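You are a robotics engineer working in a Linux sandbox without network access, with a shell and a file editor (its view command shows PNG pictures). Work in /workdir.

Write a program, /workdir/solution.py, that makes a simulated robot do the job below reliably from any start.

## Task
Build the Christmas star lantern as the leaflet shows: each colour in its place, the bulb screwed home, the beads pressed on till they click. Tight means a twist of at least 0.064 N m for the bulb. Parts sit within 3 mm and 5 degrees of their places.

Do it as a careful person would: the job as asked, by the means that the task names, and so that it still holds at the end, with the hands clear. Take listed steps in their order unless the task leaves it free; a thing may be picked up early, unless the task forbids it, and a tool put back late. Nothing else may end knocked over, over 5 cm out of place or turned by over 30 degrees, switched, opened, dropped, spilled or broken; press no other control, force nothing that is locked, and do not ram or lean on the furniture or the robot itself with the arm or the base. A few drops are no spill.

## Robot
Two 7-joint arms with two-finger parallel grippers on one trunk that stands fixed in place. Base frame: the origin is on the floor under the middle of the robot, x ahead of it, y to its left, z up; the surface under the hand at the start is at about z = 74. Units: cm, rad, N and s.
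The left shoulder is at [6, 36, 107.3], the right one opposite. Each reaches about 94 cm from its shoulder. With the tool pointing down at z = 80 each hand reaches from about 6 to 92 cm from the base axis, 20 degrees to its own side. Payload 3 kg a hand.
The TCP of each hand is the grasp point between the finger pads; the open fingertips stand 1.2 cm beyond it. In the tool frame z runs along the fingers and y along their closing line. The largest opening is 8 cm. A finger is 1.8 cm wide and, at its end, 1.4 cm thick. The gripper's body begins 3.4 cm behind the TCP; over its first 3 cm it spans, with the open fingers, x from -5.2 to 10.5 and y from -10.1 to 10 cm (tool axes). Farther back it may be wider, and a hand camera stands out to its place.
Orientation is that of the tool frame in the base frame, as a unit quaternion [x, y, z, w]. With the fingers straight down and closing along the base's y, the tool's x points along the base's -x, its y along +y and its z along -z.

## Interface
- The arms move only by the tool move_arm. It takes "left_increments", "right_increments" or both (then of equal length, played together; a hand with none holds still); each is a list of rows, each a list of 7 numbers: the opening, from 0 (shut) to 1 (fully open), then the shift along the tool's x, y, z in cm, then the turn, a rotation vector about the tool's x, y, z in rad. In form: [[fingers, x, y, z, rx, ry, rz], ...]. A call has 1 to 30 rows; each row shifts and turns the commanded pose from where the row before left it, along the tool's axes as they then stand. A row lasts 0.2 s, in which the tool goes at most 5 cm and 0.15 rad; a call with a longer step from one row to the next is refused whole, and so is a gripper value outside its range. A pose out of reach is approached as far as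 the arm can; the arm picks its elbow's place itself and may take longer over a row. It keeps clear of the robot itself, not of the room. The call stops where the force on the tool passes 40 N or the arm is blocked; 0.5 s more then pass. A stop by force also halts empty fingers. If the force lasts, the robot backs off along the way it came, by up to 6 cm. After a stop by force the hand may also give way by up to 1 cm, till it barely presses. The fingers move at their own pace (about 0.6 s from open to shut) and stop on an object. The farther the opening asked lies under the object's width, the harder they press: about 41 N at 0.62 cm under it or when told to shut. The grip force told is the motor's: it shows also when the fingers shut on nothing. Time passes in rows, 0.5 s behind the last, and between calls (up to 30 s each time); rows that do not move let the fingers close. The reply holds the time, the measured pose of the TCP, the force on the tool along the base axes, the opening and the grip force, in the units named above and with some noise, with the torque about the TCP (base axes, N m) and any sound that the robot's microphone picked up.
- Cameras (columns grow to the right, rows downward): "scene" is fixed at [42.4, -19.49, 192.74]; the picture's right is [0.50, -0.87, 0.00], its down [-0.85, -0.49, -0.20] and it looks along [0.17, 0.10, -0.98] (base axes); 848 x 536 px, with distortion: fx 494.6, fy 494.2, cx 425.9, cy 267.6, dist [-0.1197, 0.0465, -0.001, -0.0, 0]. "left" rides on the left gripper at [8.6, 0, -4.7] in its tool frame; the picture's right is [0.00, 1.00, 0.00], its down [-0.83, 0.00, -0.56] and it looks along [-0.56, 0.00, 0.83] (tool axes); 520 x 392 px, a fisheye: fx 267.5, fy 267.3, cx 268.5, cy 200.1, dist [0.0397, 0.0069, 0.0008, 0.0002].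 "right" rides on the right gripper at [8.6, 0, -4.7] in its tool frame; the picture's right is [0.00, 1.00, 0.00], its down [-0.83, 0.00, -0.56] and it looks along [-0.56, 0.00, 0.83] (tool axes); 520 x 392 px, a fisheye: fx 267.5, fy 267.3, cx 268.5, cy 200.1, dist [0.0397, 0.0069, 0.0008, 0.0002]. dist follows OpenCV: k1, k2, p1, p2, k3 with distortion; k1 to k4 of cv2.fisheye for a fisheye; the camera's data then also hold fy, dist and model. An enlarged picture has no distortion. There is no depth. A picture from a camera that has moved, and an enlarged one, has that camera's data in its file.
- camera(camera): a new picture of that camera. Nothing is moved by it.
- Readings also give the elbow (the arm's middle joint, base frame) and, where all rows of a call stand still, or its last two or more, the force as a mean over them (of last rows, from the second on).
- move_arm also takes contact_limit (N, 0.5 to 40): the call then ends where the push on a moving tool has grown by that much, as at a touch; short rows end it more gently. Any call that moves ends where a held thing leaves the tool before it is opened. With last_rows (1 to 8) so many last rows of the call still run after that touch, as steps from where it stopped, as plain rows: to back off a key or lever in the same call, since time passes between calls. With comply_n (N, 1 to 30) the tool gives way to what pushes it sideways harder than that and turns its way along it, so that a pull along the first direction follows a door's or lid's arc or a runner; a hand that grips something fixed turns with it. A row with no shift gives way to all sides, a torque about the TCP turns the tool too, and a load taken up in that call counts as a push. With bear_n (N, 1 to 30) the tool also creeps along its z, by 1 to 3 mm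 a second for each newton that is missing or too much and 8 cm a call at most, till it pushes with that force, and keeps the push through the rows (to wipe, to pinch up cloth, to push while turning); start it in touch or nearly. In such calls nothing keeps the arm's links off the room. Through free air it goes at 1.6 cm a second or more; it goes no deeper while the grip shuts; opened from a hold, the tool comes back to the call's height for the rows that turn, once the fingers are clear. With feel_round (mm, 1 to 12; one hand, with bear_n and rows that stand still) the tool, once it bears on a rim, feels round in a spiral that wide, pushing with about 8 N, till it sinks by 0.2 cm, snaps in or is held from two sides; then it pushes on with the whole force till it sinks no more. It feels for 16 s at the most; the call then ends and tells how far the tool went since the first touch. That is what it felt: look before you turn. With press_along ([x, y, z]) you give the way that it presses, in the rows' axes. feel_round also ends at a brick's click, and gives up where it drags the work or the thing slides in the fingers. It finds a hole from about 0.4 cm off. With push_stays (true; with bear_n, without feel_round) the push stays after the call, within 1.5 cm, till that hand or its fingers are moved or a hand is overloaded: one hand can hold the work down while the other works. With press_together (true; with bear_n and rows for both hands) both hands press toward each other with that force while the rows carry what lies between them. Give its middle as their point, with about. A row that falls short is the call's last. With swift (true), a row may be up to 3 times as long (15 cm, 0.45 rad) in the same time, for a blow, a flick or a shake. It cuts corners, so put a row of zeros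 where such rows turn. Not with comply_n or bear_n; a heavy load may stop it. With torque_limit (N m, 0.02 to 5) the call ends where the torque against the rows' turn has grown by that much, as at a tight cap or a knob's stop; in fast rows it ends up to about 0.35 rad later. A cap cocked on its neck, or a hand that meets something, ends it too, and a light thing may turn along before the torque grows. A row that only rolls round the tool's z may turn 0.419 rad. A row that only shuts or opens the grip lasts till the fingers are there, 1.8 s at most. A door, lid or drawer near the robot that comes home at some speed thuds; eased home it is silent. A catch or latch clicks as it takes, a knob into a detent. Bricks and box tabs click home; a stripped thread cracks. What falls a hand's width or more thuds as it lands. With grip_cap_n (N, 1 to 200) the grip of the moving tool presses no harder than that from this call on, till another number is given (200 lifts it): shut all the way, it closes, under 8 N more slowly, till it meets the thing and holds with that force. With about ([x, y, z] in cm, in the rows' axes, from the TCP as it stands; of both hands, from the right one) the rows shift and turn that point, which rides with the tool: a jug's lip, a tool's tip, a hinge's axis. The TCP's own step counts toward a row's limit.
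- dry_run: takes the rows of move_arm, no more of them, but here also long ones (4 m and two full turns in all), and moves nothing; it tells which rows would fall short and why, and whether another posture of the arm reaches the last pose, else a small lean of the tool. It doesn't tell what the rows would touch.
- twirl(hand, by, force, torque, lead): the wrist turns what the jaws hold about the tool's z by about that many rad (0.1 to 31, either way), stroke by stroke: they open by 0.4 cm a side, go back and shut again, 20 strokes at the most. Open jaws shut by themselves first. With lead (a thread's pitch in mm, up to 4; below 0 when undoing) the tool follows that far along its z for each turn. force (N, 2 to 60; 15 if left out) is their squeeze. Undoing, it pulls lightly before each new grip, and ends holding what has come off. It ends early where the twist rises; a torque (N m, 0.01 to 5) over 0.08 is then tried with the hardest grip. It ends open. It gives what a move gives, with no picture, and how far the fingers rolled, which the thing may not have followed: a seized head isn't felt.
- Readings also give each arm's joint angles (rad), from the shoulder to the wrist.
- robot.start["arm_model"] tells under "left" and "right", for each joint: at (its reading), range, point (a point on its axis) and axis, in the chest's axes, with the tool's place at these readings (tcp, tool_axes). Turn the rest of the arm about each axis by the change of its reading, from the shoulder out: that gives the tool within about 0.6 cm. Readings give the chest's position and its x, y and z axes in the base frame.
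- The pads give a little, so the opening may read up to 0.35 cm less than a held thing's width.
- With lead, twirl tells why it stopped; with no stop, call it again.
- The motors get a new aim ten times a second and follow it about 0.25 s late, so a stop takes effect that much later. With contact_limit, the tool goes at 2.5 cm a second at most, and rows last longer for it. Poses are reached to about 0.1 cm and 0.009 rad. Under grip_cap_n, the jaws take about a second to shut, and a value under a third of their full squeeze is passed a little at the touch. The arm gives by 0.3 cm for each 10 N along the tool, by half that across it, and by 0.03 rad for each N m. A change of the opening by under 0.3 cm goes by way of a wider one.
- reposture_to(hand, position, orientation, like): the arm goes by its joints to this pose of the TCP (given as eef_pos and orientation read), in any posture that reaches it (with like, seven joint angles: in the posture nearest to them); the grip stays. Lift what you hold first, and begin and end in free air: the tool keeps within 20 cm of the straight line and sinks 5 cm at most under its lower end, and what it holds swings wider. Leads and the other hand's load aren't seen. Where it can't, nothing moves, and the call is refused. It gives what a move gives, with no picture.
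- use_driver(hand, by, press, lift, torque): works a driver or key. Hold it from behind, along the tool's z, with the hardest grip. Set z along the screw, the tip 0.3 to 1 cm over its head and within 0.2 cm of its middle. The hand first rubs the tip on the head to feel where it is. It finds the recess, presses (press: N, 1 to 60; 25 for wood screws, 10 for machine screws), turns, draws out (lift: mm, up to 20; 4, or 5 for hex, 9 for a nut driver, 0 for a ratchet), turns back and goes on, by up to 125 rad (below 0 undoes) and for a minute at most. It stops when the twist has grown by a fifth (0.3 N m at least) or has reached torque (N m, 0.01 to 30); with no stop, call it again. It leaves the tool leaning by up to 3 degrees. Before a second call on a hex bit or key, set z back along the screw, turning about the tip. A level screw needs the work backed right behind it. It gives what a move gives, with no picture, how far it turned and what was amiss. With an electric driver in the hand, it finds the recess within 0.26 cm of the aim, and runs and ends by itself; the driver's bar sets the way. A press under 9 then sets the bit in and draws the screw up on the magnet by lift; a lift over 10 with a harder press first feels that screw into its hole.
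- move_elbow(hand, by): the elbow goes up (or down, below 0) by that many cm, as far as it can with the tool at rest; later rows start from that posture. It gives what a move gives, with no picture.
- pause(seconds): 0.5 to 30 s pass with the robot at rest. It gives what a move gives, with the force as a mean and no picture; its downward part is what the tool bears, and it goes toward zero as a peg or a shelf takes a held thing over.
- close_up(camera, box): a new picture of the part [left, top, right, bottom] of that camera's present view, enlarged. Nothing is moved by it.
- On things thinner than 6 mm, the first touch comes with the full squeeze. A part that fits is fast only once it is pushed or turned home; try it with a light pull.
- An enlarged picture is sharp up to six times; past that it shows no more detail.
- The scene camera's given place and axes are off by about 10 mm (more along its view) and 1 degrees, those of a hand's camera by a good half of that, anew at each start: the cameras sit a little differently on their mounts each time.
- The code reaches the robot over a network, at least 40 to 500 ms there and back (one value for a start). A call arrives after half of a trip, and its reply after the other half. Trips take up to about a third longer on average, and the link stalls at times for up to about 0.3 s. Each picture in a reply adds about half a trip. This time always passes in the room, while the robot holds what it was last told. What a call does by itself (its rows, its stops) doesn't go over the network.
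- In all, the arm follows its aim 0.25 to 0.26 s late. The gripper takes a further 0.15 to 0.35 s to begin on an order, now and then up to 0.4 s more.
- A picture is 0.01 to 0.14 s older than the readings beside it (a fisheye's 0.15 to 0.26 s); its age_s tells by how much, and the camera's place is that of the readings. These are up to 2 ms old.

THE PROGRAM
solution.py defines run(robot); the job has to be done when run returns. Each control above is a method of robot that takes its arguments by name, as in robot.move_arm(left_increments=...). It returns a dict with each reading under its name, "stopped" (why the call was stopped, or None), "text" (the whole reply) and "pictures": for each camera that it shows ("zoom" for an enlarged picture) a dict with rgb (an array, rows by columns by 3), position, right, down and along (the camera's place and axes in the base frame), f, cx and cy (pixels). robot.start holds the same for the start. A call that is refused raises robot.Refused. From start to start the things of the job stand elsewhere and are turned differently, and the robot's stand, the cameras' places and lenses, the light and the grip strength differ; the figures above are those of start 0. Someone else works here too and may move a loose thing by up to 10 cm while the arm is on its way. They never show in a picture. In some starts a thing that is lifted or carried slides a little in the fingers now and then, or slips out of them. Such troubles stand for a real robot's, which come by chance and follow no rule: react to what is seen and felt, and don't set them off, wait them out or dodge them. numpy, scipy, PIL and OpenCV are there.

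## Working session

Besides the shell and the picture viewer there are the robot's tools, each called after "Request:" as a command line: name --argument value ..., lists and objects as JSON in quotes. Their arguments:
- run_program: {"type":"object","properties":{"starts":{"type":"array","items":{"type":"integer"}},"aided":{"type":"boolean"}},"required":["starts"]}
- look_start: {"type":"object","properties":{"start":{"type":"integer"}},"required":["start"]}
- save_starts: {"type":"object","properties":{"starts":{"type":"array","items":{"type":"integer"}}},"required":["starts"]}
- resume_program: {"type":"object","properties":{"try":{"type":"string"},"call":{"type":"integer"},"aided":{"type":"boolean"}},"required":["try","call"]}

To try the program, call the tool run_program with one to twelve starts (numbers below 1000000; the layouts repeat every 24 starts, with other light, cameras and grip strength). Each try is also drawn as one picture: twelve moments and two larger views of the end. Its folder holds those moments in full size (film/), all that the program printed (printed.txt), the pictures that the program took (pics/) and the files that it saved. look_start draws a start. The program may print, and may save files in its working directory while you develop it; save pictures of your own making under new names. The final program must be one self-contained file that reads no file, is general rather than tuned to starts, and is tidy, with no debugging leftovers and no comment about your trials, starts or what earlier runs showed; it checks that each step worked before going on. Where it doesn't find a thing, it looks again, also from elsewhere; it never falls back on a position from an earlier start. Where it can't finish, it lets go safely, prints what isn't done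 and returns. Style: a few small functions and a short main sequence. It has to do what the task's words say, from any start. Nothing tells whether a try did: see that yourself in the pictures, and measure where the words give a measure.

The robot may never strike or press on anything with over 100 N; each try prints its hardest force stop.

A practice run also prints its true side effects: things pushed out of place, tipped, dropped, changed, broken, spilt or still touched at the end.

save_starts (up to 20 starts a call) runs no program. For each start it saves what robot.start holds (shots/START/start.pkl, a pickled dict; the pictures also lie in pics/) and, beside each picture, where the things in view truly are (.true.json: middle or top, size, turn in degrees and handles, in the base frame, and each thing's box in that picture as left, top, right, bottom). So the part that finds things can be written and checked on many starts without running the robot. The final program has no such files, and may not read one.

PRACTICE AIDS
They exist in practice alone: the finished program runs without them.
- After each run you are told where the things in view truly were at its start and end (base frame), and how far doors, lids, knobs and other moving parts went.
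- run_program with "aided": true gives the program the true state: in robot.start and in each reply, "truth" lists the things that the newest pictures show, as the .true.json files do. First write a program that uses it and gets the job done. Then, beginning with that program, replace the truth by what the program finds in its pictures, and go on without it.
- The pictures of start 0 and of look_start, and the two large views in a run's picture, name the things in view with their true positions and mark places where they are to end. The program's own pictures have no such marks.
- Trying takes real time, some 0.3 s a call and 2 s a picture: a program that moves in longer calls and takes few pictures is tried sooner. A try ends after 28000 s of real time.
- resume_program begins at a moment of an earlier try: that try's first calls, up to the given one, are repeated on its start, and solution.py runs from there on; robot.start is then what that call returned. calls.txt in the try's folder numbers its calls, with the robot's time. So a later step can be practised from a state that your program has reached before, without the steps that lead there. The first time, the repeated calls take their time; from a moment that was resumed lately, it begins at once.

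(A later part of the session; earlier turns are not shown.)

```bash
cd /workdir && sed -n 1,520p solution.py
```

```text
"""Builds the star lantern: reflector, bulb, star points, fan panes, dome, hoop, beads.

Parts are spotted by colour in the hand cameras' wide pictures and then measured by fitting
edge models to close-ups.  The right hand does the building; a part that it cannot take from
straight above is first brought to a free place near it.  Lengths are in cm, angles in rad.
"""
import re
from copy import copy
from dataclasses import dataclass

import cv2
import numpy as np
from numpy.linalg import inv, norm
from scipy.ndimage import gaussian_filter1d, maximum_filter
from scipy.optimize import least_squares
from scipy.spatial import ConvexHull
from scipy.spatial.transform import Rotation

PI = np.pi
FIFTH = 2 * PI / 5
UP = np.array([0., 0., 1.])


class Trouble(Exception):
    """A step did not work out."""


# ---------------------------------------------------------------- poses

def pose(place=(0, 0, 0), yaw=0., axes=None):
    T = np.eye(4)
    T[:3, :3] = Rotation.from_rotvec(yaw * UP).as_matrix() if axes is None else axes
    T[:3, 3] = place
    return T


def twist(step):
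    """The pose made of a shift and a rotation vector."""
    return pose(step[:3], axes=Rotation.from_rotvec(step[3:]).as_matrix())


def untwist(T):
    return np.r_[T[:3, 3], Rotation.from_matrix(T[:3, :3]).as_rotvec()]


def apply(T, points):
    return np.asarray(points, float) @ T[:3, :3].T + T[:3, 3]


def raised(T, by):
    return pose(by * UP) @ T


def heading(T):
    return np.arctan2(T[1, 0] - T[0, 1], T[0, 0] + T[1, 1])


def tilt(T):
    return np.arccos(np.clip(T[2, 2], -1, 1))


def foot_heading(T):
    """Which way the foot of a toppled thing points."""
    return np.arctan2(-T[1, 2], -T[0, 2])


def wrap(angle, period=2 * PI):
    return (angle + period / 2) % period - period / 2


def polar(radius, angle, z=0.):
    radius, angle, z = np.broadcast_arrays(radius, angle, z)
    return np.stack([radius * np.cos(angle), radius * np.sin(angle), z], -1)


def circle(radius, z, centre=(0, 0), count=32):
    return polar(radius, np.arange(count) * 2 * PI / count, z) + [centre[0], centre[1], 0]


def box(xs, ys, zs):
    return np.array([[x, y, z] for x in xs for y in ys for z in zs], float)


# ---------------------------------------------------------------- shapes

def samples(start, end, spacing, wire=0.):
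    """Rows of point, direction and wire radius along a line."""
    length = norm(end - start)
    count = max(1, int(length / spacing))
    return [[*(start + t * (end - start)), *((end - start) / length), wire]
            for t in (np.arange(count) + .5) / count]


class Shape:
    """What a camera sees of a thing: sharp edges, rounded bodies, and solids that hide edges."""

    def __init__(self, spacing=.25):
        self.spacing, self.edges, self.bodies, self.solids = spacing, [], [], []

    def line(self, points, closed=False, wire=0.):
        points = np.array(points, float)
        for a, b in zip(points, np.roll(points, -1, 0) if closed else points[1:]):
            self.edges += samples(a, b, self.spacing, wire)
        return self

    def ring(self, radius, z, centre=(0, 0), count=32):
        return self.line(circle(radius, z, centre, count), closed=True)

    def solid(self, corners):
        self.solids.append(np.unique(ConvexHull(corners).equations.round(5), axis=0))
        return self

    def hollow(self, inner, outer, height):
        for k in range(24):
            self.solid([polar(r, (k + e) * PI / 12, z)
                        for r in (inner + .05, outer) for e in (0, 1) for z in (0, height)])
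        return self

    def lathe(self, profile, centre=(0, 0), count=32):
        self.bodies.append(np.concatenate([circle(r, z, centre, count) for r, z in profile]))
        return self.solid(np.concatenate([circle(r, z, centre, 12) for r, z in profile]))

    def knob(self, foot, top):
        return self.lathe([(.64, foot), (.64, top - .345), (.305, top)]).ring(.305, top, count=12)


FLOOR, RIB_TOP, RIM_TOP, SOCKET_TOP, PIN_TOP, PIN_RING = .62, 1.45, 2.21, 2.27, 4.15, 11.31
HOOP_TOP = .87
FIFTHS = np.arange(5) * FIFTH


def pane_shape(wires, foot, spokes):
    top = np.c_[wires, np.full(len(wires), 1.225)]
    foot = np.c_[foot, np.zeros(len(foot))]
    shape = Shape().line(top, closed=True, wire=.05).line(foot, closed=True)
    for corner in top[spokes]:
        shape.line([corner, corner + (1 - .7 / norm(corner[:2])) * (1.5 * UP - corner)], wire=.04)
    return shape.solid(np.r_[top, foot, [1.45 * UP]]).knob(1.4, 3.)


def point_shape():
    return pane_shape([(3.744, 0), (-1.605, 2.594), (-1.605, -2.594)],
                      [(3.87, 0), (-1.668, 2.708), (-1.668, -2.708)], [0, 1, 2])


def fan_shape():
    def sector(apex, radius, half):
        return np.r_[[[apex, 0]], polar(radius, np.linspace(-half, half, 7))[:, :2] - [7.756, 0]]
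    return pane_shape(sector(-2.172, 10.371, .582), sector(-2.248, 10.41, .589), [0, 1, 3, 5, 7])


def dome_shape():
    foot, eaves, crown = polar(4.91, FIFTHS), polar(4.91, FIFTHS, 2.836), polar(1.06, FIFTHS, 6.)
    shape = Shape().line(foot, closed=True).line(eaves, closed=True, wire=.05)
    for low, high in zip(eaves, crown):
        shape.line([low, high], wire=.05)
    return shape.solid(np.r_[foot, eaves * [.99, .99, 1], crown - .05 * UP]).knob(6., 7.61)


def hoop_shape():
    shape = Shape(.8).ring(9.38, HOOP_TOP, count=96).ring(12.22, HOOP_TOP, count=96)
    for k in range(30):
        size, radius, z = (.88, 10.81, HOOP_TOP + .02) if k % 6 else (.335, PIN_RING, HOOP_TOP)
        shape.ring(size, z, polar(radius, k * PI / 15), 12)
    return shape.hollow(9.38, 12.22, HOOP_TOP)


def bulb_shape():
    glass = [(.93, 1.22), (1.375, 2.06), (1.375, 3.17), (.93, 3.8), (.31, 4.03)]
    return Shape(.2).lathe(glass).lathe([(.6, .1), (.6, 1.22)])


def bead_shape():
    shape = Shape(.12).lathe([(.81, 0), (.81, 1.05)]).ring(.81, 1.05).ring(.705, 1.36)
    return shape.lathe([(.705, 1.05), (.705, 1.36), (.31, 1.66)]).ring(.81, 0).ring(.41, 0, count=16)


def reflector_shape():
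    shape = Shape().ring(2.6, 1.29, count=48).ring(2.4, 1.29, count=48).ring(1.278, .283)
    return shape.ring(2.6, 0, count=48).hollow(2.4, 2.6, 1.29).hollow(1.28, 2.6, .28)


def frame_shape():
    shape = Shape(.6).ring(10.5, RIM_TOP, count=96).ring(12.22, RIM_TOP, count=96)
    shape.hollow(10.5, 12.22, RIM_TOP).lathe([(1.18, FLOOR), (1.18, SOCKET_TOP)])
    shape.ring(1.18, SOCKET_TOP, count=16).ring(.71, SOCKET_TOP, count=12)
    for angle in FIFTHS:
        pin = [(.297, RIM_TOP), (.297, PIN_TOP - .15), (.18, PIN_TOP)]
        shape.lathe(pin, polar(PIN_RING, angle), 16)
        tip, left, right = polar(10.52, angle), polar(5.2, angle + PI / 5), polar(5.2, angle - PI / 5)
        for a, b in ((tip, left), (right, tip), (right, left)):
            along = (b - a) / norm(b - a)
            side = .14 * np.cross(UP, along)
            section = [side + FLOOR * UP, side + 1.3 * UP, RIB_TOP * UP, 1.3 * UP - side, FLOOR * UP - side]
            shape.solid([end + corner for end in (a, b) for corner in section])
            for corner in section:
                shape.line([a + .7 * along + corner, b - .7 * along + corner])
    return shape


def loop_shape():
    side = np.array([(12.3, 1.43, 1.15), (13.85, 1.43, 1.15), (14.57, 1.1, 1.15), (14.9, .4, 1.15)])
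    return Shape(.15).line(np.r_[side, side[::-1] * [1, -1, 1]], wire=.3)


@dataclass(eq=False)
class Kind:
    """A sort of thing: its size, how it is held, and how it is spotted."""
    name: str
    shape: Shape
    radius: float
    height: float
    period: float       # the turn after which it looks the same; 0 for a round thing
    width: float        # between the fingers
    hold: float         # height of the TCP over its foot
    colour: str         # it fills the ring 'core' with this colour and leaves the ring 'halo' free
    core: tuple
    halo: tuple
    level: float        # height of what shows that colour
    least: float        # the lowest score that counts as a sighting
    waist: float = 0.   # where along its axis it is held once it has toppled; 0 if it does not topple
    lying: float = 0.   # its tilt then

    def middle(self, T):
        return apply(T, self.waist * UP)


def fan_kind(colour):
    return Kind(colour + ' fan pane', fan_shape(), 5.9, 3., 2 * PI, 1.28, 2.9, colour, (0, 2.1), (6.5, 7.5), 1.2, .75)


FRAME = Kind('frame', frame_shape(), 12.3, PIN_TOP, FIFTH, 0, 0, 'red', (10.7, 12), (13.5, 14.5), 2., .55)
HOOP = Kind('hoop', hoop_shape(), 12.3, HOOP_TOP, FIFTH, 2.84, 1.45, 'gold', (9.7, 11.9), (13, 14), .8, .6)
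DOME = Kind('dome', dome_shape(), 5., 7.6, FIFTH, 1.28, 7.45, 'pale', (0, 3.9), (7, 8), 3., .55)
FANS = GREEN, BLUE, YELLOW = fan_kind('green'), fan_kind('blue'), fan_kind('yellow')
POINT = Kind('star point', point_shape(), 3.9, 3., 2 * PI, 1.28, 2.9, 'red', (0, 1.9), (4.5, 5.2), 1.2, .6)
REFLECTOR = Kind('reflector', reflector_shape(), 2.6, 1.3, 0, 5.2, 1.85, 'grey', (1.5, 2.5), (3.6, 4.4), 1., .6)
BULB = Kind('bulb', bulb_shape(), 1.4, 4., 0, 2.76, 2.9, 'white', (0, 1.45), (2.8, 3.4), 2.7, .55, 2.6, 1.26)
BEAD = Kind('bead', bead_shape(), .8, 1.7, 0, 1.6, 1.6, 'white', (0, .8), (1.7, 2.3), 1.2, .45, 1.05, PI / 2)
KINDS = [FRAME, HOOP, DOME, GREEN, BLUE, YELLOW, POINT, REFLECTOR, BULB, BEAD]
LOOP = loop_shape()


# ---------------------------------------------------------------- fitting shapes to pictures

def stated_pose(picture):
    axes = Rotation.from_matrix(np.array([picture[key] for key in ('right', 'down', 'along')]).T)
    return pose(picture['position'], axes=axes.as_matrix())


class View:
    """One picture of a hand camera; 'mount' corrects the camera's stated pose."""

    def __init__(self, picture, mount, fingers=()):
        self.stated = stated_pose(picture)
        self.T = self.stated @ mount
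        self.picture, self.rgb, self.fingers = picture, picture['rgb'], list(fingers)
        lab = cv2.cvtColor(self.rgb.astype(np.float32) / 255, cv2.COLOR_RGB2Lab)
        lab = cv2.GaussianBlur(lab * np.float32([1, 1.5, 1.5]), (0, 0), .8)
        self.slopes = cv2.Sobel(lab, -1, 1, 0) / 8, cv2.Sobel(lab, -1, 0, 1) / 8

    def project(self, points):
        return pixels(self.picture, apply(inv(self.T), points))

    def shows(self, points, margin=4):
        spots = self.project(points)
        ahead = (points - self.T[:3, 3]) @ self.T[:3, 2] > 1
        return ahead & (spots >= margin).all(-1) & (spots < np.array(self.rgb.shape[1::-1]) - margin).all(-1)


def pixels(picture, points):
    """Where points given in the camera's own frame fall in its picture."""
    flat = points[..., :2] / np.maximum(points[..., 2:], 1e-3)
    if picture.get('model') == 'fisheye':
        off = norm(flat, axis=-1, keepdims=True) + 1e-9
        angle = np.arctan(off)
        flat = flat / off * angle * np.polyval([*picture['dist'][3::-1], 1], angle ** 2)
    return flat * [picture['f'], picture.get('fy', picture['f'])] + [picture['cx'], picture['cy']]


def hidden(points, eye, things):
    """Which points lie behind a solid of one of the things (pairs of shape and pose)."""
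    behind = np.zeros(len(points), bool)
    for shape, T in things:
        local, origin = apply(inv(T), points), apply(inv(T), eye)
        for planes in shape.solids:
            near = local @ planes[:, :3].T + planes[:, 3] + .04
            far = planes[:, :3] @ origin + planes[:, 3] + .04
            cut = near / (near - far + 1e-12)
            enters, leaves = np.where(near > far, cut, 0).max(1), np.where(near > far, 1, cut).min(1)
            behind |= enters.clip(0) < leaves.clip(None, 1)
    return behind


def outline(shape, T, view, others=()):
    """The samples of the shape's edges that the view shows, in the base frame."""
    rows = list(shape.edges)
    for body in shape.bodies:
        hull = cv2.convexHull(view.project(apply(T, body)).astype(np.float32), returnPoints=False)[:, 0]
        for a, b in zip(body[hull], body[np.roll(hull, 1)]):
            rows += samples(a, b, min(shape.spacing, .25))
    rows = np.array(rows)
    rows = np.c_[apply(T, rows[:, :3]), rows[:, 3:6] @ T[:3, :3].T, rows[:, 6]]
    rows = rows[view.shows(rows[:, :3])]
    return rows[~hidden(rows[:, :3], view.T[:3, 3], [(shape, T), *view.fingers, *others])]


def edge_strength(view, rows, span):
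    """Normals of the samples in the picture, and how strong an edge lies at each step along them."""
    spots = view.project(rows[:, :3])
    along = view.project(rows[:, :3] + .01 * rows[:, 3:6]) - spots
    along /= norm(along, axis=1, keepdims=True) + 1e-12
    across = along[:, ::-1] * [-1, 1]
    wire = rows[:, 6] * view.picture['f'] / norm(rows[:, :3] - view.T[:3, 3], axis=1)
    strength = 1.
    for side in (wire, -wire):
        steps = np.arange(-span, span + 1.) + side[:, None]
        grid = spots[:, None] + steps[..., None] * across[:, None]
        taps = [(grid + k * along[:, None]).astype(np.float32) for k in (-1.5, 0, 1.5)]
        dx, dy = (sum(cv2.remap(slope, tap, None, cv2.INTER_LINEAR) for tap in taps) / 3 for slope in view.slopes)
        power = [((dx * way[:, None, :1] + dy * way[:, None, 1:]) ** 2).sum(2) for way in (across, along)]
        strength = strength * np.maximum(power[0] - 3 * power[1], 0) ** .25
    return across, strength


def edge_peaks(strength, count):
    """Offsets and weights of the strongest edges near each sample."""
    before, at, after = strength[:, :-2], strength[:, 1:-1], strength[:, 2:]
    height = np.where((at > before) & (at >= after), at, 0)
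    best = np.argsort(-height, axis=1)[:, :count]
    fine = (.5 * (before - after) / np.minimum(before - 2 * at + after, -1e-6)).clip(-.5, .5)
    offset = best - (at.shape[1] - 1) / 2 + np.take_along_axis(fine, best, 1)
    height = np.take_along_axis(height, best, 1)
    return offset, height ** 2 / (height ** 2 + 1) * np.sqrt(height / (height[:, :1] + 1e-6))


def pull_to_edges(effect, peaks, step, so_far, spread, blurs):
    """Refines a small motion, whose 'effect' on the samples is linear, till they lie on edges."""
    offset, weight = peaks
    for blur in blurs:
        near = weight * np.exp(-.5 * ((offset - (effect @ step)[:, None]) / blur) ** 2)
        total = near.sum(1)
        target, trust = (near * offset).sum(1) / (total + 1e-9), .25 * total / (total + .15) / blur ** 2
        step = np.linalg.solve((effect.T * trust) @ effect + np.diag(spread ** -2.),
                               effect.T @ (trust * target) - so_far / spread ** 2)
    match = weight * np.exp(-.5 * ((offset - (effect @ step)[:, None]) / 1.2) ** 2)
    return match.max(1).mean(), step


def search_edges(effect, strength, spread, blur):
    """A few promising small motions out of many within the spread."""
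    span = strength.shape[1] // 2
    reward = gaussian_filter1d(strength / (strength + 2), blur, axis=1)
    reward[:, [0, -1]] = 0
    tries = np.random.default_rng(0).normal(size=(2000, 6)) * spread
    index = np.rint(tries @ effect.T + span).astype(int).clip(0, 2 * span)
    return tries[np.argsort(-reward[np.arange(len(effect)), index].sum(1))[:5]]


def picture_shifts(view, points, pivot):
    """How the points move in the picture with each of the six small motions about the pivot."""
    moved = [view.project(apply(pivot @ twist(1e-3 * motion) @ inv(pivot), points)) for motion in np.eye(6)]
    return (np.array(moved) - view.project(points)) / 1e-3


def fit(shape, guess, views, spread, others=(), pivot=None, rounds=3):
    """The pose near the guess at which the shape's edges match the pictures, and how well (0 to 1).

    'spread' tells how far the guess may be off, as shifts and turns in the pivot's frame.
    """
    pivot = pose(guess[:3, 3]) if pivot is None else pivot
    spread, moved, T, score = np.maximum(spread, 1e-5), np.zeros(6), guess, 0.
    for turn in range(rounds):
        seen = [(view, outline(shape, T, view, others)) for view in views]
        seen = [(view, rows[::1 + len(rows) // (900 if turn else 300)]) for view, rows in seen if len(rows) >= 15]
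        if not seen:
            return T, 0.
        shifts = np.concatenate([picture_shifts(view, rows[:, :3], pivot) for view, rows in seen], axis=1)
        reach = np.sqrt(((shifts * spread[:, None, None]) ** 2).sum(0).mean())
        span = 7 if turn else int(np.clip(3 * reach, 6, 90))
        across, strength = map(np.concatenate, zip(*(edge_strength(view, rows, span) for view, rows in seen)))
        effect, peaks = (shifts * across).sum(2).T, edge_peaks(strength, 4 + span // 8)
        blur = max(2., span / 10)
        starts = [np.zeros(6), *(() if turn else search_edges(effect, strength, spread, blur))]
        score, step = max((pull_to_edges(effect, peaks, start, moved, spread, np.geomspace(blur, 1, 10))
                           for start in starts), key=lambda result: result[0])
        moved += step
        T = pivot @ twist(moved) @ inv(pivot) @ guess
    return T, score


def best(fits, count=1):
    return sorted(fits, key=lambda result: -result[1])[:count]


def fit_near_or_far(shape, guess, view, spread, others=(), pivot=None):
    """A fit close to the guess, unless one farther off is clearly better."""
    near, far = (fit(shape, guess, [view], spread * scale, others, pivot, 4) for scale in (.3, 2.))
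    return far if far[1] > near[1] + .08 else near


def sliding(shift, turn=0.):
    """The spread of a thing that stands on something level."""
    return np.array([shift, shift, .02, 0, 0, turn])


def fit_any_turn(kind, place, view):
    """Fits an upright thing of which only the rough place is known."""
    count = max(1, int(kind.period * kind.radius / 1.2))
    spread = sliding(.5, .5 * kind.period / count)
    tries = [fit(kind.shape, pose(place, k * kind.period / count), [view], spread, rounds=1) for k in range(count)]
    return best(fit(kind.shape, T, [view], spread / 3) for T, _ in best(tries, 6))[0]


def without(view, things):
    """The view with the edges of known things wiped out."""
    view, free = copy(view), np.ones(view.rgb.shape[:2], np.uint8)
    for shape, T in things:
        rows = outline(shape, T, view, things)
        half = rows[:, 3:6] * .7 * shape.spacing
        ends = view.project(np.stack([rows[:, :3] - half, rows[:, :3] + half], 1))
        cv2.polylines(free, list(np.rint(ends).astype(np.int32)), False, 0, 4)
    view.slopes = [slope * free[..., None] for slope in view.slopes]
    return view


def edge_maps(view, reach):
    """For eight directions, how strong an edge runs that way within reach of each pixel."""
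    maps, (dx, dy) = [], view.slopes
    for x, y, _ in polar(1, np.arange(8) * PI / 8).astype(np.float32):
        strength = np.sqrt(np.maximum(((dy * x - dx * y) ** 2 - 3 * (dx * x + dy * y) ** 2).sum(2), 0))
        maps.append(cv2.GaussianBlur(maximum_filter(strength / (strength + 2), reach), (0, 0), reach / 3))
    return np.array(maps)


def slide_to_edges(shape, T, view, maps, shifts):
    """The pose, out of the given shifts of T, whose outline lies best on the edges."""
    rows = outline(shape, T, view)
    if len(rows) < 15:
        return T, 0.
    rows = rows[::1 + len(rows) // 50]
    x, y = (view.project(rows[:, :3] + .01 * rows[:, 3:6]) - view.project(rows[:, :3])).T
    points = apply(inv(view.T), rows[:, :3]) + (shifts @ view.T[:3, :3])[:, None]
    u, v = np.rint(pixels(view.picture, points)).astype(int).transpose(2, 0, 1)
    ways = np.rint(np.arctan2(y, x) * 8 / PI).astype(int) % 8
    scores = maps[ways, v.clip(0, maps.shape[1] - 1), u.clip(0, maps.shape[2] - 1)].mean(1)
    return pose(shifts[scores.argmax()]) @ T, scores.max()


def tumbled(kind, count):
    """Random ways in which a thing may have come to rest over the origin."""
    random = np.random.default_rng(0)
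    for _ in range(count):
        if kind.waist:
            lean = [0, kind.lying * np.clip(random.uniform(-.3, 2.), 0, 1)]
            T = twist([0, 0, max(kind.width / 2, kind.waist * np.cos(lean[1])), *lean, 0]) @ pose(-kind.waist * UP)
        else:
            T = twist([0, 0, 0, *random.normal(0, 1 / (3 + .3 * kind.radius), 2), 0])
        yield pose(max(0, random.uniform(-1.5, 3)) * UP, random.uniform(0, 2 * PI)) @ T


def rolled(kind, T):
    """A thing that may topple, stood up and laid down every way round about its centre."""
    centre, half = apply(T, kind.height / 2 * UP), pose(-kind.height / 2 * UP)
    lying = [pose(centre, k * PI / 8) @ twist([0, 0, 0, 0, kind.lying, 0]) @ half for k in range(16)]
    return [pose(centre) @ half, *lying] if kind.waist else []


def intrusion(points, things, margin=0.):
    """How deep the points lie in the solids of the things, or in a margin round them."""
    return sum((margin - (apply(inv(T), points) @ planes[:, :3].T + planes[:, 3]).max(1)).clip(0).sum()
               for shape, T in things for planes in shape.solids)


def fit_any_way(kind, places, views, others):
    """Fits a thing that may be tipped or toppled, over one of the places, and is none of the others."""
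    def rated(T, spread, pivot=None):
        T, score = fit(kind.shape, T, views, spread, others, pivot)
        shown, whole = (sum(len(outline(kind.shape, T, view, things)) for view in views) for things in (others, ()))
        belly = kind.middle(T) + circle(.35, -.25, count=8) * kind.width * bool(kind.waist)
        possible = belly[0, 2] > centre[2] - .4 and not (kind.waist and intrusion(belly, others))
        return T, score * shown / (whole + 1) * possible

    centre, fits, views = places.mean(0), [], [without(view, others) for view in views]
    spread = np.array([.25, .25, .8, *[1 / (6 + kind.radius)] * 3])
    for view in views:
        maps = edge_maps(view, int(.4 * view.picture['f'] / norm(view.T[:3, 3] - centre)) | 1)
        tries = (slide_to_edges(kind.shape, pose(centre) @ T, view, maps, places - centre) for T in tumbled(kind, 400))
        for T, _ in best(tries, 16):
            middle = apply(T, kind.height / 2 * UP)
            pivot = pose(middle, axes=Rotation.align_vectors([middle - view.T[:3, 3]], [UP])[0].as_matrix())
            fits.append(rated(fit(kind.shape, T, [view], spread, pivot=pivot, rounds=2)[0], spread / 2, pivot))
    found = best(rated(T, spread[[0, 0, 0, 3, 3, 3]] / 2) for T, _ in best(fits, 8))[0]
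    return best([found, *(rated(T, np.array([.3, .3, .15, .02, .02, .1])) for T in rolled(kind, found[0]))])[0]


# ---------------------------------------------------------------- spotting things on the table

CELL = .2
GRID = np.stack(np.meshgrid(np.arange(28, 116, CELL), np.arange(-105, 60, CELL), indexing='ij'), -1)


def cell(places):
    index = np.rint((np.asarray(places)[..., :2] - GRID[0, 0]) / CELL).astype(int)
    return tuple(np.moveaxis(index.clip(0, np.array(GRID.shape[:2]) - 1), -1, 0))


def around(place, radius):
    row, column = cell(place)
    return cv2.circle(np.zeros(GRID.shape[:2], np.uint8), (int(column), int(row)), int(radius / CELL), 1, -1) > 0


def disc(radius, inner=-1.):
    steps = np.arange(-int(radius / CELL), int(radius / CELL) + 1) * CELL
    off = np.hypot(*np.meshgrid(steps, steps))
    return ((off <= radius) & (off >= inner)).astype(np.uint8)


def morph(mask, operation, radius):
    return cv2.morphologyEx(mask.astype(np.uint8), operation, disc(radius)) > 0
```

```bash
cd /workdir && sed -n 520,1000p solution.py
```

```text
    return cv2.morphologyEx(mask.astype(np.uint8), operation, disc(radius)) > 0


def ring_mean(mask, ring):
    kernel = disc(ring[1], ring[0]).astype(np.float32)
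    return cv2.filter2D(mask.astype(np.float32), -1, kernel / kernel.sum(), borderType=cv2.BORDER_CONSTANT)


def distance_to(mask):
    return cv2.distanceTransform((~mask).astype(np.uint8), cv2.DIST_L2, 5).clip(0, 1e4) * CELL


def hull_of_largest(mask):
    count, labels, stats, _ = cv2.connectedComponentsWithStats(mask.astype(np.uint8))
    if count < 2:
        return mask
    part = (labels == 1 + stats[1:, cv2.CC_STAT_AREA].argmax()).astype(np.uint8)
    return cv2.fillConvexPoly(part, cv2.convexHull(cv2.findNonZero(part)), 1) > 0


def sort_colours(light, red, blue):
    """Masks of the colours, from log brightness and log colour ratios measured against the wood's."""
    colours = dict(red=(red > .17) & (red > -.9 * blue), green=(red < -.2) & (blue < .05),
                   blue=(blue - red > .5) & (blue > .2), yellow=(blue < -.3) & (np.abs(red - .03) < .12))
    colours = {name: morph(mask, cv2.MORPH_CLOSE, .8) for name, mask in colours.items()}
    neutral = (np.abs(red + .06) < .15) & (blue > -.1) & (blue < .33)
    white, steel = neutral & (light > .33), neutral & (blue - red > .09)
    grey = morph(white | ((blue - red > .09) & (red > -.25) & (blue - red < .6)), cv2.MORPH_CLOSE, .4)
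    return dict(colours, white=white, grey=grey, pale=white | (steel & (light > .1)),
                gold=((blue < -.12) & (np.abs(red) < .2)) | (light > .3),
                any=(np.hypot(red, blue) > .13) | (light > .33) | steel)


class TopView:
    """A wide picture laid out on the grid, with its colours sorted."""

    def __init__(self, view, level, wood):
        self.eye, self.level = view.T[:3, 3], level
        points = np.dstack([GRID, np.full(GRID.shape[:2], level + 1.2)])
        spots = view.project(points).astype(np.float32)
        rays = (points - self.eye) / norm(points - self.eye, axis=-1, keepdims=True)
        self.slant = np.arccos(-rays[..., 2])
        coarse = points[::4, ::4]
        covered = hidden(coarse.reshape(-1, 3), self.eye, view.fingers).reshape(coarse.shape[:2])
        covered = cv2.resize(covered.astype(np.float32), GRID.shape[1::-1]) > .1
        self.seen = view.shows(points) & ~covered & (self.slant < 1.1) & (rays @ view.T[:3, 2] > .58)
        rgb = cv2.remap(cv2.GaussianBlur(view.rgb.astype(np.float32), (0, 0), .7), spots, None, cv2.INTER_LINEAR)
        rgb = cv2.GaussianBlur(np.log(rgb + 8), (0, 0), .7)
        tones = np.dstack([rgb.mean(2), rgb[..., 0] - rgb[..., 1], rgb[..., 2] - rgb[..., 1]])
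        tones -= np.median(tones[self.seen & wood if (self.seen & wood).sum() > 500 else self.seen], axis=0)
        plain = self.seen & (norm(tones[..., 1:], axis=2) < .09) & (np.abs(tones[..., 0]) < .4)
        weight = cv2.GaussianBlur(plain.astype(np.float32), (0, 0), 20) + .01
        tones -= cv2.GaussianBlur(tones * plain[..., None], (0, 0), 20) / weight[..., None]
        self.colours = {name: mask & self.seen for name, mask in sort_colours(*tones.transpose(2, 0, 1)).items()}
        self.bare = plain & ~self.colours['any']

    def spot(self, kind, allowed):
        """Places, with scores, where a thing of that kind seems to stand; and where one would show."""
        mask, seen = self.colours[kind.colour], ring_mean(self.seen, kind.core)
        shown = (seen > (.75 if kind.radius > 10 else .95)) & (self.slant < 1.)
        halo = self.colours['any'] if kind.colour in ('white', 'grey') else mask
        score = ring_mean(mask, kind.core) / (seen + 1e-3) - ring_mean(halo, kind.halo)
        score = cv2.GaussianBlur(score * shown * allowed, (0, 0), 1.)
        peaks = (score == maximum_filter(score, int(2 * kind.core[1] / CELL) + 5)) & (score > kind.least / 2)
        height = self.eye[2] - self.level
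        places = self.eye[:2] + (GRID[peaks] - self.eye[:2]) * (height - kind.level) / (height - 1.2)
        return sorted(zip(places, score[peaks]), key=lambda found: -found[1]), shown


def footprint(kind, place):
    if kind is HOOP:
        return around(place, 13.2) & ~around(place, 8.5)
    return around(place, kind.core[1] + 1.3)


class Table:
    """What the wide pictures have shown of the table and of the things on it."""

    def __init__(self):
        self.level = 74.
        self.wood, self.paper, self.leaflet, self.clutter, self.lantern = np.zeros((5, *GRID.shape[:2]), bool)
        self.top = around((65, -20), 30)
        self.slant = np.full(GRID.shape[:2], 2.)
        self.sightings = {kind: [] for kind in KINDS}

    def note(self, views):
        tops = [TopView(view, self.level, self.top & ~self.leaflet) for view in views]
        for top in tops:
            self.wood |= morph(top.bare, cv2.MORPH_OPEN, 1.)
            self.paper |= morph(top.colours['white'], cv2.MORPH_OPEN, .6)
        self.top = hull_of_largest(morph(morph(self.wood, cv2.MORPH_CLOSE, .4), cv2.MORPH_OPEN, 1.6))
        sheet = hull_of_largest(self.paper & ~self.wood & np.maximum.accumulate(self.top))
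        if sheet.any() and np.ptp(GRID[sheet], axis=0).max() > 25:
            self.leaflet = sheet
        for top in tops:
            self.note_things(top)

    def note_things(self, top):
        fresh = top.seen & (top.slant < np.maximum(self.slant + .1, .7))
        self.slant[fresh], self.clutter[fresh] = top.slant[fresh], top.colours['any'][fresh]
        allowed = self.top & (distance_to(self.leaflet) > 1.5)
        for kind in KINDS:
            found, shown = top.spot(kind, allowed)
            judged = fresh & morph(shown, cv2.MORPH_ERODE, .8)
            new = [sighting for sighting in found if judged[cell(sighting[0])]]
            old = [sighting for sighting in self.sightings[kind] if not judged[cell(sighting[0])]]
            self.sightings[kind] = []
            for place, score in new + old:
                if allowed[cell(place)]:
                    self.sightings[kind].append((place, score))
                    if score > kind.least:
                        allowed &= ~footprint(kind, place)
            allowed &= ~self.lantern

    def under(self, point):
        return np.array([point[0], point[1], self.level])

    def occupied(self):
        return morph(self.clutter, cv2.MORPH_OPEN, .4)

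    def places(self, kind, doubtful=False):
        """Where things of that kind were seen, the likeliest first."""
        return [self.under(place) for place, score in best(self.sightings[kind], None)
                if score > kind.least or doubtful and kind not in FANS]

    def strike(self, kind, place):
        self.sightings[kind] = [found for found in self.sightings[kind] if norm(found[0] - place[:2]) > kind.radius + .7]


# ---------------------------------------------------------------- the hands

DOWN = np.diag([-1., 1., -1., 1.])
BODY = np.r_[box((-3.2, 3.2), np.linspace(-10, 10, 11), [-3.4]), box((-5.2, 5.5, 8, 10.5), (-2.5, 0, 2.5), [-3.4])]
FULL_GRIP = 200


def tool_pose(place, yaw, lean=0., toward=0.):
    """Fingers down; a lean swings their tips toward the given heading."""
    return twist([*place, *polar(lean, toward - PI / 2)]) @ pose(yaw=yaw) @ DOWN


def finger_corners(width):
    half = np.r_[box((-.9, .9), (width / 2, width / 2 + 1.4), [1.2]), box((-1.2, 1.2), (width / 2, width / 2 + 3.3), [-3.4])]
    return half, half * [1, -1, 1]


def finger_surface(width):
    half = box((-.9, 0, .9), width / 2 + np.array([0, .7, 1.4]), (1.2, .3, -.6))
    return np.r_[half, half * [1, -1, 1]]


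class Hand:
    """An arm with its gripper and its camera."""

    def __init__(self, robot, side):
        self.robot, self.side, self.sign = robot, side, 1 if side == 'left' else -1
        self.shoulder = np.array([6, 36 * self.sign, 107.3])
        self.mount, self.opening, self.clicked = np.eye(4), 8., False
        self.kind, self.held = None, None   # what the fingers hold, and its pose in the tool frame
        self.read(robot.start)
        self.aim, self.camera = self.T, inv(self.T) @ stated_pose(robot.start['pictures'][side])

    def read(self, reply):
        place, turn, self.width = (reply[f'{self.side}_{key}'] for key in ('eef_pos', 'orientation', 'gripper_width'))
        self.reply, self.T = reply, pose(place, axes=Rotation.from_quat(turn).as_matrix())
        self.wound = np.abs(reply[self.side + '_joint angles'][:3:2]).max() > 1.3     # the shoulder has twisted round
        self.clicked |= bool(re.search('heard:.*(snap|click)', reply.get('text', '')))
        return reply

    def bearing(self, place):
        """Distance and heading of a place from the shoulder."""
        x, y = place[:2] - self.shoulder[:2]
        return np.hypot(x, y), np.arctan2(y, x)

    def stance(self, T):
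        """Place, lean and yaw of a tool pose, the yaw unwrapped round the middle of the wrist's range."""
        yaw, middle = heading(T @ DOWN), self.bearing(T[:3, 3])[1] - self.sign * PI / 4
        return np.r_[untwist(T @ DOWN @ pose(yaw=-yaw))[:5], middle + wrap(yaw - middle)]

    def slack(self, T):
        """How much farther the arm could stretch in that pose."""
        outward = polar(1, self.bearing(T[:3, 3])[1])
        outward -= (outward @ T[:3, 2]) * T[:3, 2]
        return 71.9 - norm(T[:3, 3] - 20.7 * T[:3, 2] - 8.8 * outward / norm(outward) - self.shoulder)

    def strain(self, T):
        """How awkward a pose is: near 0 with the camera toward the shoulder, huge past the arm's limits."""
        turn = -self.sign * (self.stance(T)[5] - self.bearing(T[:3, 3])[1])
        return .05 * (turn - .3) ** 2 + 200 * max(0, turn - 3.1, -1.55 - turn) ** 2 + 3 * max(0, 1.5 - self.slack(T)) ** 2

    def between(self, start, end, step):
        """Tool poses a row apart that lead from one pose to the other."""
        a, b = self.stance(start), self.stance(end)
        count = max(1, norm(b[:3] - a[:3]) / step, (norm(b[3:5] - a[3:5]) + abs(b[5] - a[5])) / .14)
        return [twist([*s[:5], 0]) @ pose(yaw=s[5]) @ DOWN for s in np.linspace(a, b, int(np.ceil(count)) + 1)[1:]]

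    def along(self, way):
        return [T for start, end in zip(way, way[1:]) for T in self.between(start, end, 2.)]

    def play(self, steps, **options):
        """Sends rows to the arm; returns why it stopped, if it did."""
        rows = [[self.opening / 8, *map(float, step)] for step in steps]
        for first in range(0, len(rows), 30):
            reply = self.robot.move_arm(**{self.side + '_increments': rows[first:first + 30]}, **options)
            if self.read(reply)['stopped']:
                self.aim = self.T
                return reply['stopped']

    def steps(self, targets, step):
        steps = []
        for target in targets:
            for T in self.between(self.aim, target, step):
                steps.append(untwist(inv(self.aim) @ T))
                self.aim = T
        return steps

    def miss(self):
        return norm(self.T[:3, 3] - self.aim[:3, 3])

    def move(self, *targets, step=4., rest=2):
        for _ in range(3):
            stopped = self.play(self.steps(targets, step) + [np.zeros(6)] * rest)
            if self.miss() > .35:
                self.read(self.robot.pause(seconds=.6))
            if stopped or self.miss() <= .35:
                break
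            self.aim, targets = self.T, targets[-1:]
        if stopped or norm(self.T[:3, 3] - targets[-1][:3, 3]) > 1.:
            raise Trouble(f'the {self.side} arm did not get there: {stopped or "out of reach"}')

    def unwind(self, T):
        """Goes to a pose in free air in the posture that the arm had at the start."""
        turn = Rotation.from_matrix(T[:3, :3]).as_quat()
        self.read(self.robot.reposture_to(hand=self.side, position=T[:3, 3].tolist(), orientation=turn.tolist(),
                                          like=list(self.robot.start[self.side + '_joint angles'])))
        self.aim = self.T

    def feel(self, *targets, force=5., step=.15):
        """Goes slowly through the poses; tells whether it met something on the way."""
        return bool(self.play(self.steps(targets, step) + [np.zeros(6)], contact_limit=force))

    def settle(self, target, points):
        """Corrects the aim till the points that ride with the tool stand where they would at the target."""
        for _ in range(3):
            off = apply(target, points) - apply(self.T, points)
            if norm(off[:, :2], axis=1).max() < .06:
                break
            self.move(pose(.7 * off.mean(0)) @ self.aim, rest=1)

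    def search(self, force, width):
        """Bears down and feels round for the way in."""
        self.play([np.zeros(6)] * 2, bear_n=force, feel_round=width)
        self.aim = self.T

    def grip(self, opening, force=FULL_GRIP):
        self.opening = float(np.clip(opening, 0, 8))
        self.play([np.zeros(6)], grip_cap_n=force)

    def holds(self):
        return self.kind is not None and abs(self.width - self.kind.width) < .5

    def load(self):
        """The pose of the held thing."""
        return self.T @ self.held

    def let_go(self, rise=4.5):
        self.kind = None
        if self.opening == 0:
            self.grip(self.width + 1.)
        self.move(raised(self.aim, rise))

    def twirl(self, force):
        """Turns the bulb between the fingers; tells whether its twist rose."""
        self.read(self.robot.twirl(hand=self.side, by=25, force=force, torque=.075, lead=3.))
        self.aim, self.opening = self.T, self.width
        return bool(self.reply['stopped'])

    def view(self, picture):
        self.T = stated_pose(picture) @ inv(self.camera)
        shape = Shape().solid(box((-3, 3), (-11, 11), (-3.2, -9)))
        for corners in finger_corners(self.width):
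            shape.solid(corners + .12 * np.sign(corners - corners.mean(0)))
        return View(picture, self.mount, [(shape, self.T)])

    def look(self):
        return self.view(self.robot.camera(camera=self.side)['pictures'][self.side])

    def close_up(self, points):
        """An enlarged picture that takes in the points."""
        lens = self.robot.start['pictures'][self.side]
        spots, size = pixels(lens, apply(inv(self.T @ self.camera @ self.mount), points)), np.array(lens['rgb'].shape[1::-1])
        span = np.clip(np.ptp(spots, axis=0).max(), 90, 340)
        corner = ((spots.min(0) + spots.max(0) - span) / 2).clip(0, size - span)
        reply = self.robot.close_up(camera=self.side, box=[int(n) for n in (*corner, *(corner + span))])
        return self.view(reply['pictures']['zoom'])

    def lookout(self, place, z, back, turn=0.):
        """An upright pose at height z with the place well in view, turned round it from the shoulder's side."""
        distance, yaw = self.bearing(place)
        return tool_pose(polar(-max(back, distance - 73), yaw + turn, z) + place * [1, 1, 0], yaw + turn)


# ---------------------------------------------------------------- looking and getting about

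SURVEY = [('right', 48, -30), ('right', 64, -35), ('right', 48, -62), ('left', 48, 0), ('left', 66, 14), ('left', 48, 27)]
SECOND_SURVEY = [('right', 40, -12), ('right', 62, -14), ('right', 62, -60), ('right', 42, -75),
                 ('left', 62, 0), ('left', 64, 34), ('left', 40, 18)]
PARKING = {'left': (36, 50), 'right': (44, -56)}
HIGH, LEAFLET_TOP, DOME_TOP, BULB_TOP, CLUTTER_TOP = 34., 29., 8.3, 5.1, 4.3
MOUNT_SPREAD = np.array([.6, .6, 1., .012, .012, .012])
SURE_FIT, GOOD_FIT, FAIR_FIT, FAINT_FIT = .64, .55, .45, .35
NEARBY, AROUND, WHOLE_FRAME = 2., 7., 13.5      # radii of searches


def cylinder(place, radius, height):
    return np.r_[circle(radius, 0, count=12), circle(radius, height, count=12)] + place


def tally(kind, parts):
    return sum(kind is part for part, _ in parts)


def fit_mounts(sights):
    """The frame's pose and the cameras' mounts that agree best with fits (hand, view, pose) of the frame."""
    marks = np.r_[circle(PIN_RING, RIM_TOP, count=10), circle(5, 1, count=5), circle(PIN_RING, PIN_TOP, count=5)]

    def misfit(x):
        mounts = {'left': twist(x[4:10]), 'right': twist(x[10:])}
        offsets = [pixels(view.picture, apply(inv(view.stated @ mounts[hand.side]) @ pose(x[:3], x[3]), marks))
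                   - view.project(apply(T, marks)) for hand, view, T in sights]
        return np.r_[np.ravel(offsets), .3 * x[4:] / np.tile(MOUNT_SPREAD, 2)]

    first = sights[0][2]
    best = least_squares(misfit, np.r_[first[:3, 3], heading(first), np.zeros(12)], x_scale='jac')
    if np.sqrt(np.mean(best.fun ** 2)) > .7:
        raise Trouble('the views of the frame disagree')
    return pose(best.x[:3], best.x[3]), twist(best.x[4:10]), twist(best.x[10:])


def turn_to_loop(frame, views):
    """The frame's pose, turned by fifths so that its x axis points at the hanging loop."""
    def match(T, view):
        rows = outline(LOOP, T, view, [(FRAME.shape, frame)])
        strength = edge_strength(view, rows, 2)[1].max(1) if len(rows) > 15 else np.zeros(1)
        return np.mean(strength / (strength + 3))

    scores = [np.mean([match(frame @ pose(yaw=turn), view) for view in views]) for turn in FIFTHS]
    if max(scores) < sorted(scores)[-2] + .12:
        raise Trouble('the loop of the frame was not made out')
    return frame @ pose(yaw=FIFTHS[np.argmax(scores)])


class Bench:
    """The robot at its table: it knows where things are and gets the hands about among them."""

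    def __init__(self, robot):
        self.robot, self.table = robot, Table()
        self.left, self.right = Hand(robot, 'left'), Hand(robot, 'right')
        self.frame, self.surveys, self.hunts = None, 0, 0
        self.built = [(FRAME, pose())]      # kinds, with their seats in the frame
        self.leads = []                     # places and radii where the part being worked on may have come to rest

    def lantern(self):
        """Shapes and poses of what is built so far."""
        return [(kind.shape, self.frame @ seat) for kind, seat in self.built]

    def landmark(self):
        """The kind and seat of what shows best where the lantern stands."""
        return [(kind, seat) for kind, seat in self.built if kind in (FRAME, HOOP)][-1]

    def domes(self):
        if tally(DOME, self.built):
            return [self.frame[:2, 3]]
        return [place[:2] for place in self.table.places(DOME)]

    def obstacles(self, spare=None):
        """Pairs of a map of signed distances and a height; clutter counts only if a region is spared."""
        masks = [(self.table.leaflet, LEAFLET_TOP), *((around(place, 1.), DOME_TOP) for place in self.domes())]
        if spare is not None:
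            masks.append((self.table.occupied() & self.table.top & ~spare, CLUTTER_TOP))
        return [(distance_to(mask) - distance_to(~mask), self.table.level + top) for mask, top in masks if mask.any()]

    @staticmethod
    def room(points, obstacles):
        return min([field[cell(points[points[:, 2] < top])].min(initial=99.) for field, top in obstacles], default=99.)

    def cost(self, hand, T, opening, obstacles):
        """How bad a tool pose is: awkward for the arm, close to an obstacle or in the table."""
        points = apply(T, np.concatenate([BODY, *finger_corners(opening)]))
        tight = sum(max(0, 2.5 - self.room(points, [obstacle])) ** 2 for obstacle in obstacles)
        return hand.strain(T) + tight + 10 * max(0, self.table.level - points[:, 2].min())

    def route(self, hand, start, end, points):
        """Waypoints between two poses that keep the points of the hand and its load off the leaflet."""
        leaflet = self.obstacles()[:int(self.table.leaflet.any())]
        need = min(3., *(self.room(apply(T, points), leaflet) for T in (start, end))) - .3

        def shortfall(way):
            return max(0, need - min(self.room(apply(T, points), leaflet) for T in hand.along(way)))

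        def drawn_back(T, x):
            return pose((min(0, x - T[0, 3]), 0, 0)) @ T

        ways = [[start, end]] + [[start, drawn_back(start, x), drawn_back(end, x), end] for x in range(80, 45, -5)]
        return min(ways, key=shortfall)

    def peaks(self, kind, points):
        """How high the dome or the bulb stands near each of the points."""
        tall = [(place, DOME_TOP) for place in self.domes() if kind is not DOME]
        tall += [(self.frame[:2, 3], BULB_TOP) for part, _ in self.built if part is BULB]
        return np.max([top * (norm(points[:, :2] - place, axis=1) < 8) for place, top in tall], axis=0, initial=0)

    def travel(self, hand, goal):
        """Up, across and down to a pose, as low as the things on the way allow, with room for the load to tip."""
        kind, points = hand.kind, np.concatenate([BODY, *finger_corners(hand.opening)])
        base, least = self.table.level + .9, DOME_TOP
        if kind:
            points = np.r_[points, apply(hand.held, circle(kind.radius, 0))]
            base, least = base + .15 * kind.radius, CLUTTER_TOP
        way = self.route(hand, hand.aim, goal, points)
        way = [raised(T, max(0, base + least - apply(T, points)[:, 2].min())) for T in way]
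        swept = np.concatenate([apply(T, points) for T in hand.along(way)])
        lift = (base + np.maximum(least, self.peaks(kind, swept)) - swept[:, 2]).max(initial=0)
        hand.move(*(raised(T, lift) for T in way), goal, step=3. if kind else 4.5)

    def park(self, hand):
        """Takes a hand out of the way, and there unwinds its arm if need be."""
        place, wound = self.table.under(PARKING[hand.side]) + HIGH * UP, hand.wound
        goal = tool_pose(place, hand.bearing(place)[1])
        try:
            if norm(hand.aim[:3, 3] - place) > 1:
                self.travel(hand, goal)
        except Trouble:
            if not hand.wound or hand.T[2, 3] < self.table.level + HIGH / 2:
                raise
        if wound or hand.wound:
            hand.unwind(goal)

    def use(self, hand):
        """Parks the other hand, so that this one has the table to itself."""
        self.park(self.left if hand is self.right else self.right)
        if hand.wound:
            self.park(hand)
        return hand

    def survey(self):
        """Looks over the whole table, each time from other places than the time before."""
        views = []
        for side, x, y in (SURVEY, SECOND_SURVEY)[self.surveys % 2]:
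            hand = self.use(getattr(self, side))
            self.travel(hand, tool_pose((x, y, self.table.level + HIGH), 0))
            views.append(hand.look())
        self.surveys += 1
        self.table.slant[:] = 2.
        self.table.note(views)

    def candidates(self, kind):
        """Yields likely places of a thing of that kind, and looks over the table anew when they run out."""
        for surveyed in (False, True, True):
            if surveyed:
                self.survey()
            tried = []
            for _ in range(5):
                left = [place for place in self.table.places(kind, surveyed) if all(norm(place - old) > 1.5 for old in tried)]
                tried += left[:1]
                yield from left[:1]

    def frame_view(self, hand, place, turn=0., lean=-.35, distance=28.):
        """A close-up of the whole frame."""
        yaw = hand.bearing(place)[1] + turn
        T = tool_pose((0, 0, 0), yaw, lean, yaw)
        self.travel(hand, pose(place - apply(T @ hand.camera, distance * UP)) @ T)
        return hand.close_up(cylinder(place, 14.5, 2))

    def spot_frame(self):
        place = next(self.candidates(self.landmark()[0]), None)
        if place is None:
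            raise Trouble('the frame is not in sight')
        return place

    def sight_frame(self, hand, view, place, like, spread):
```

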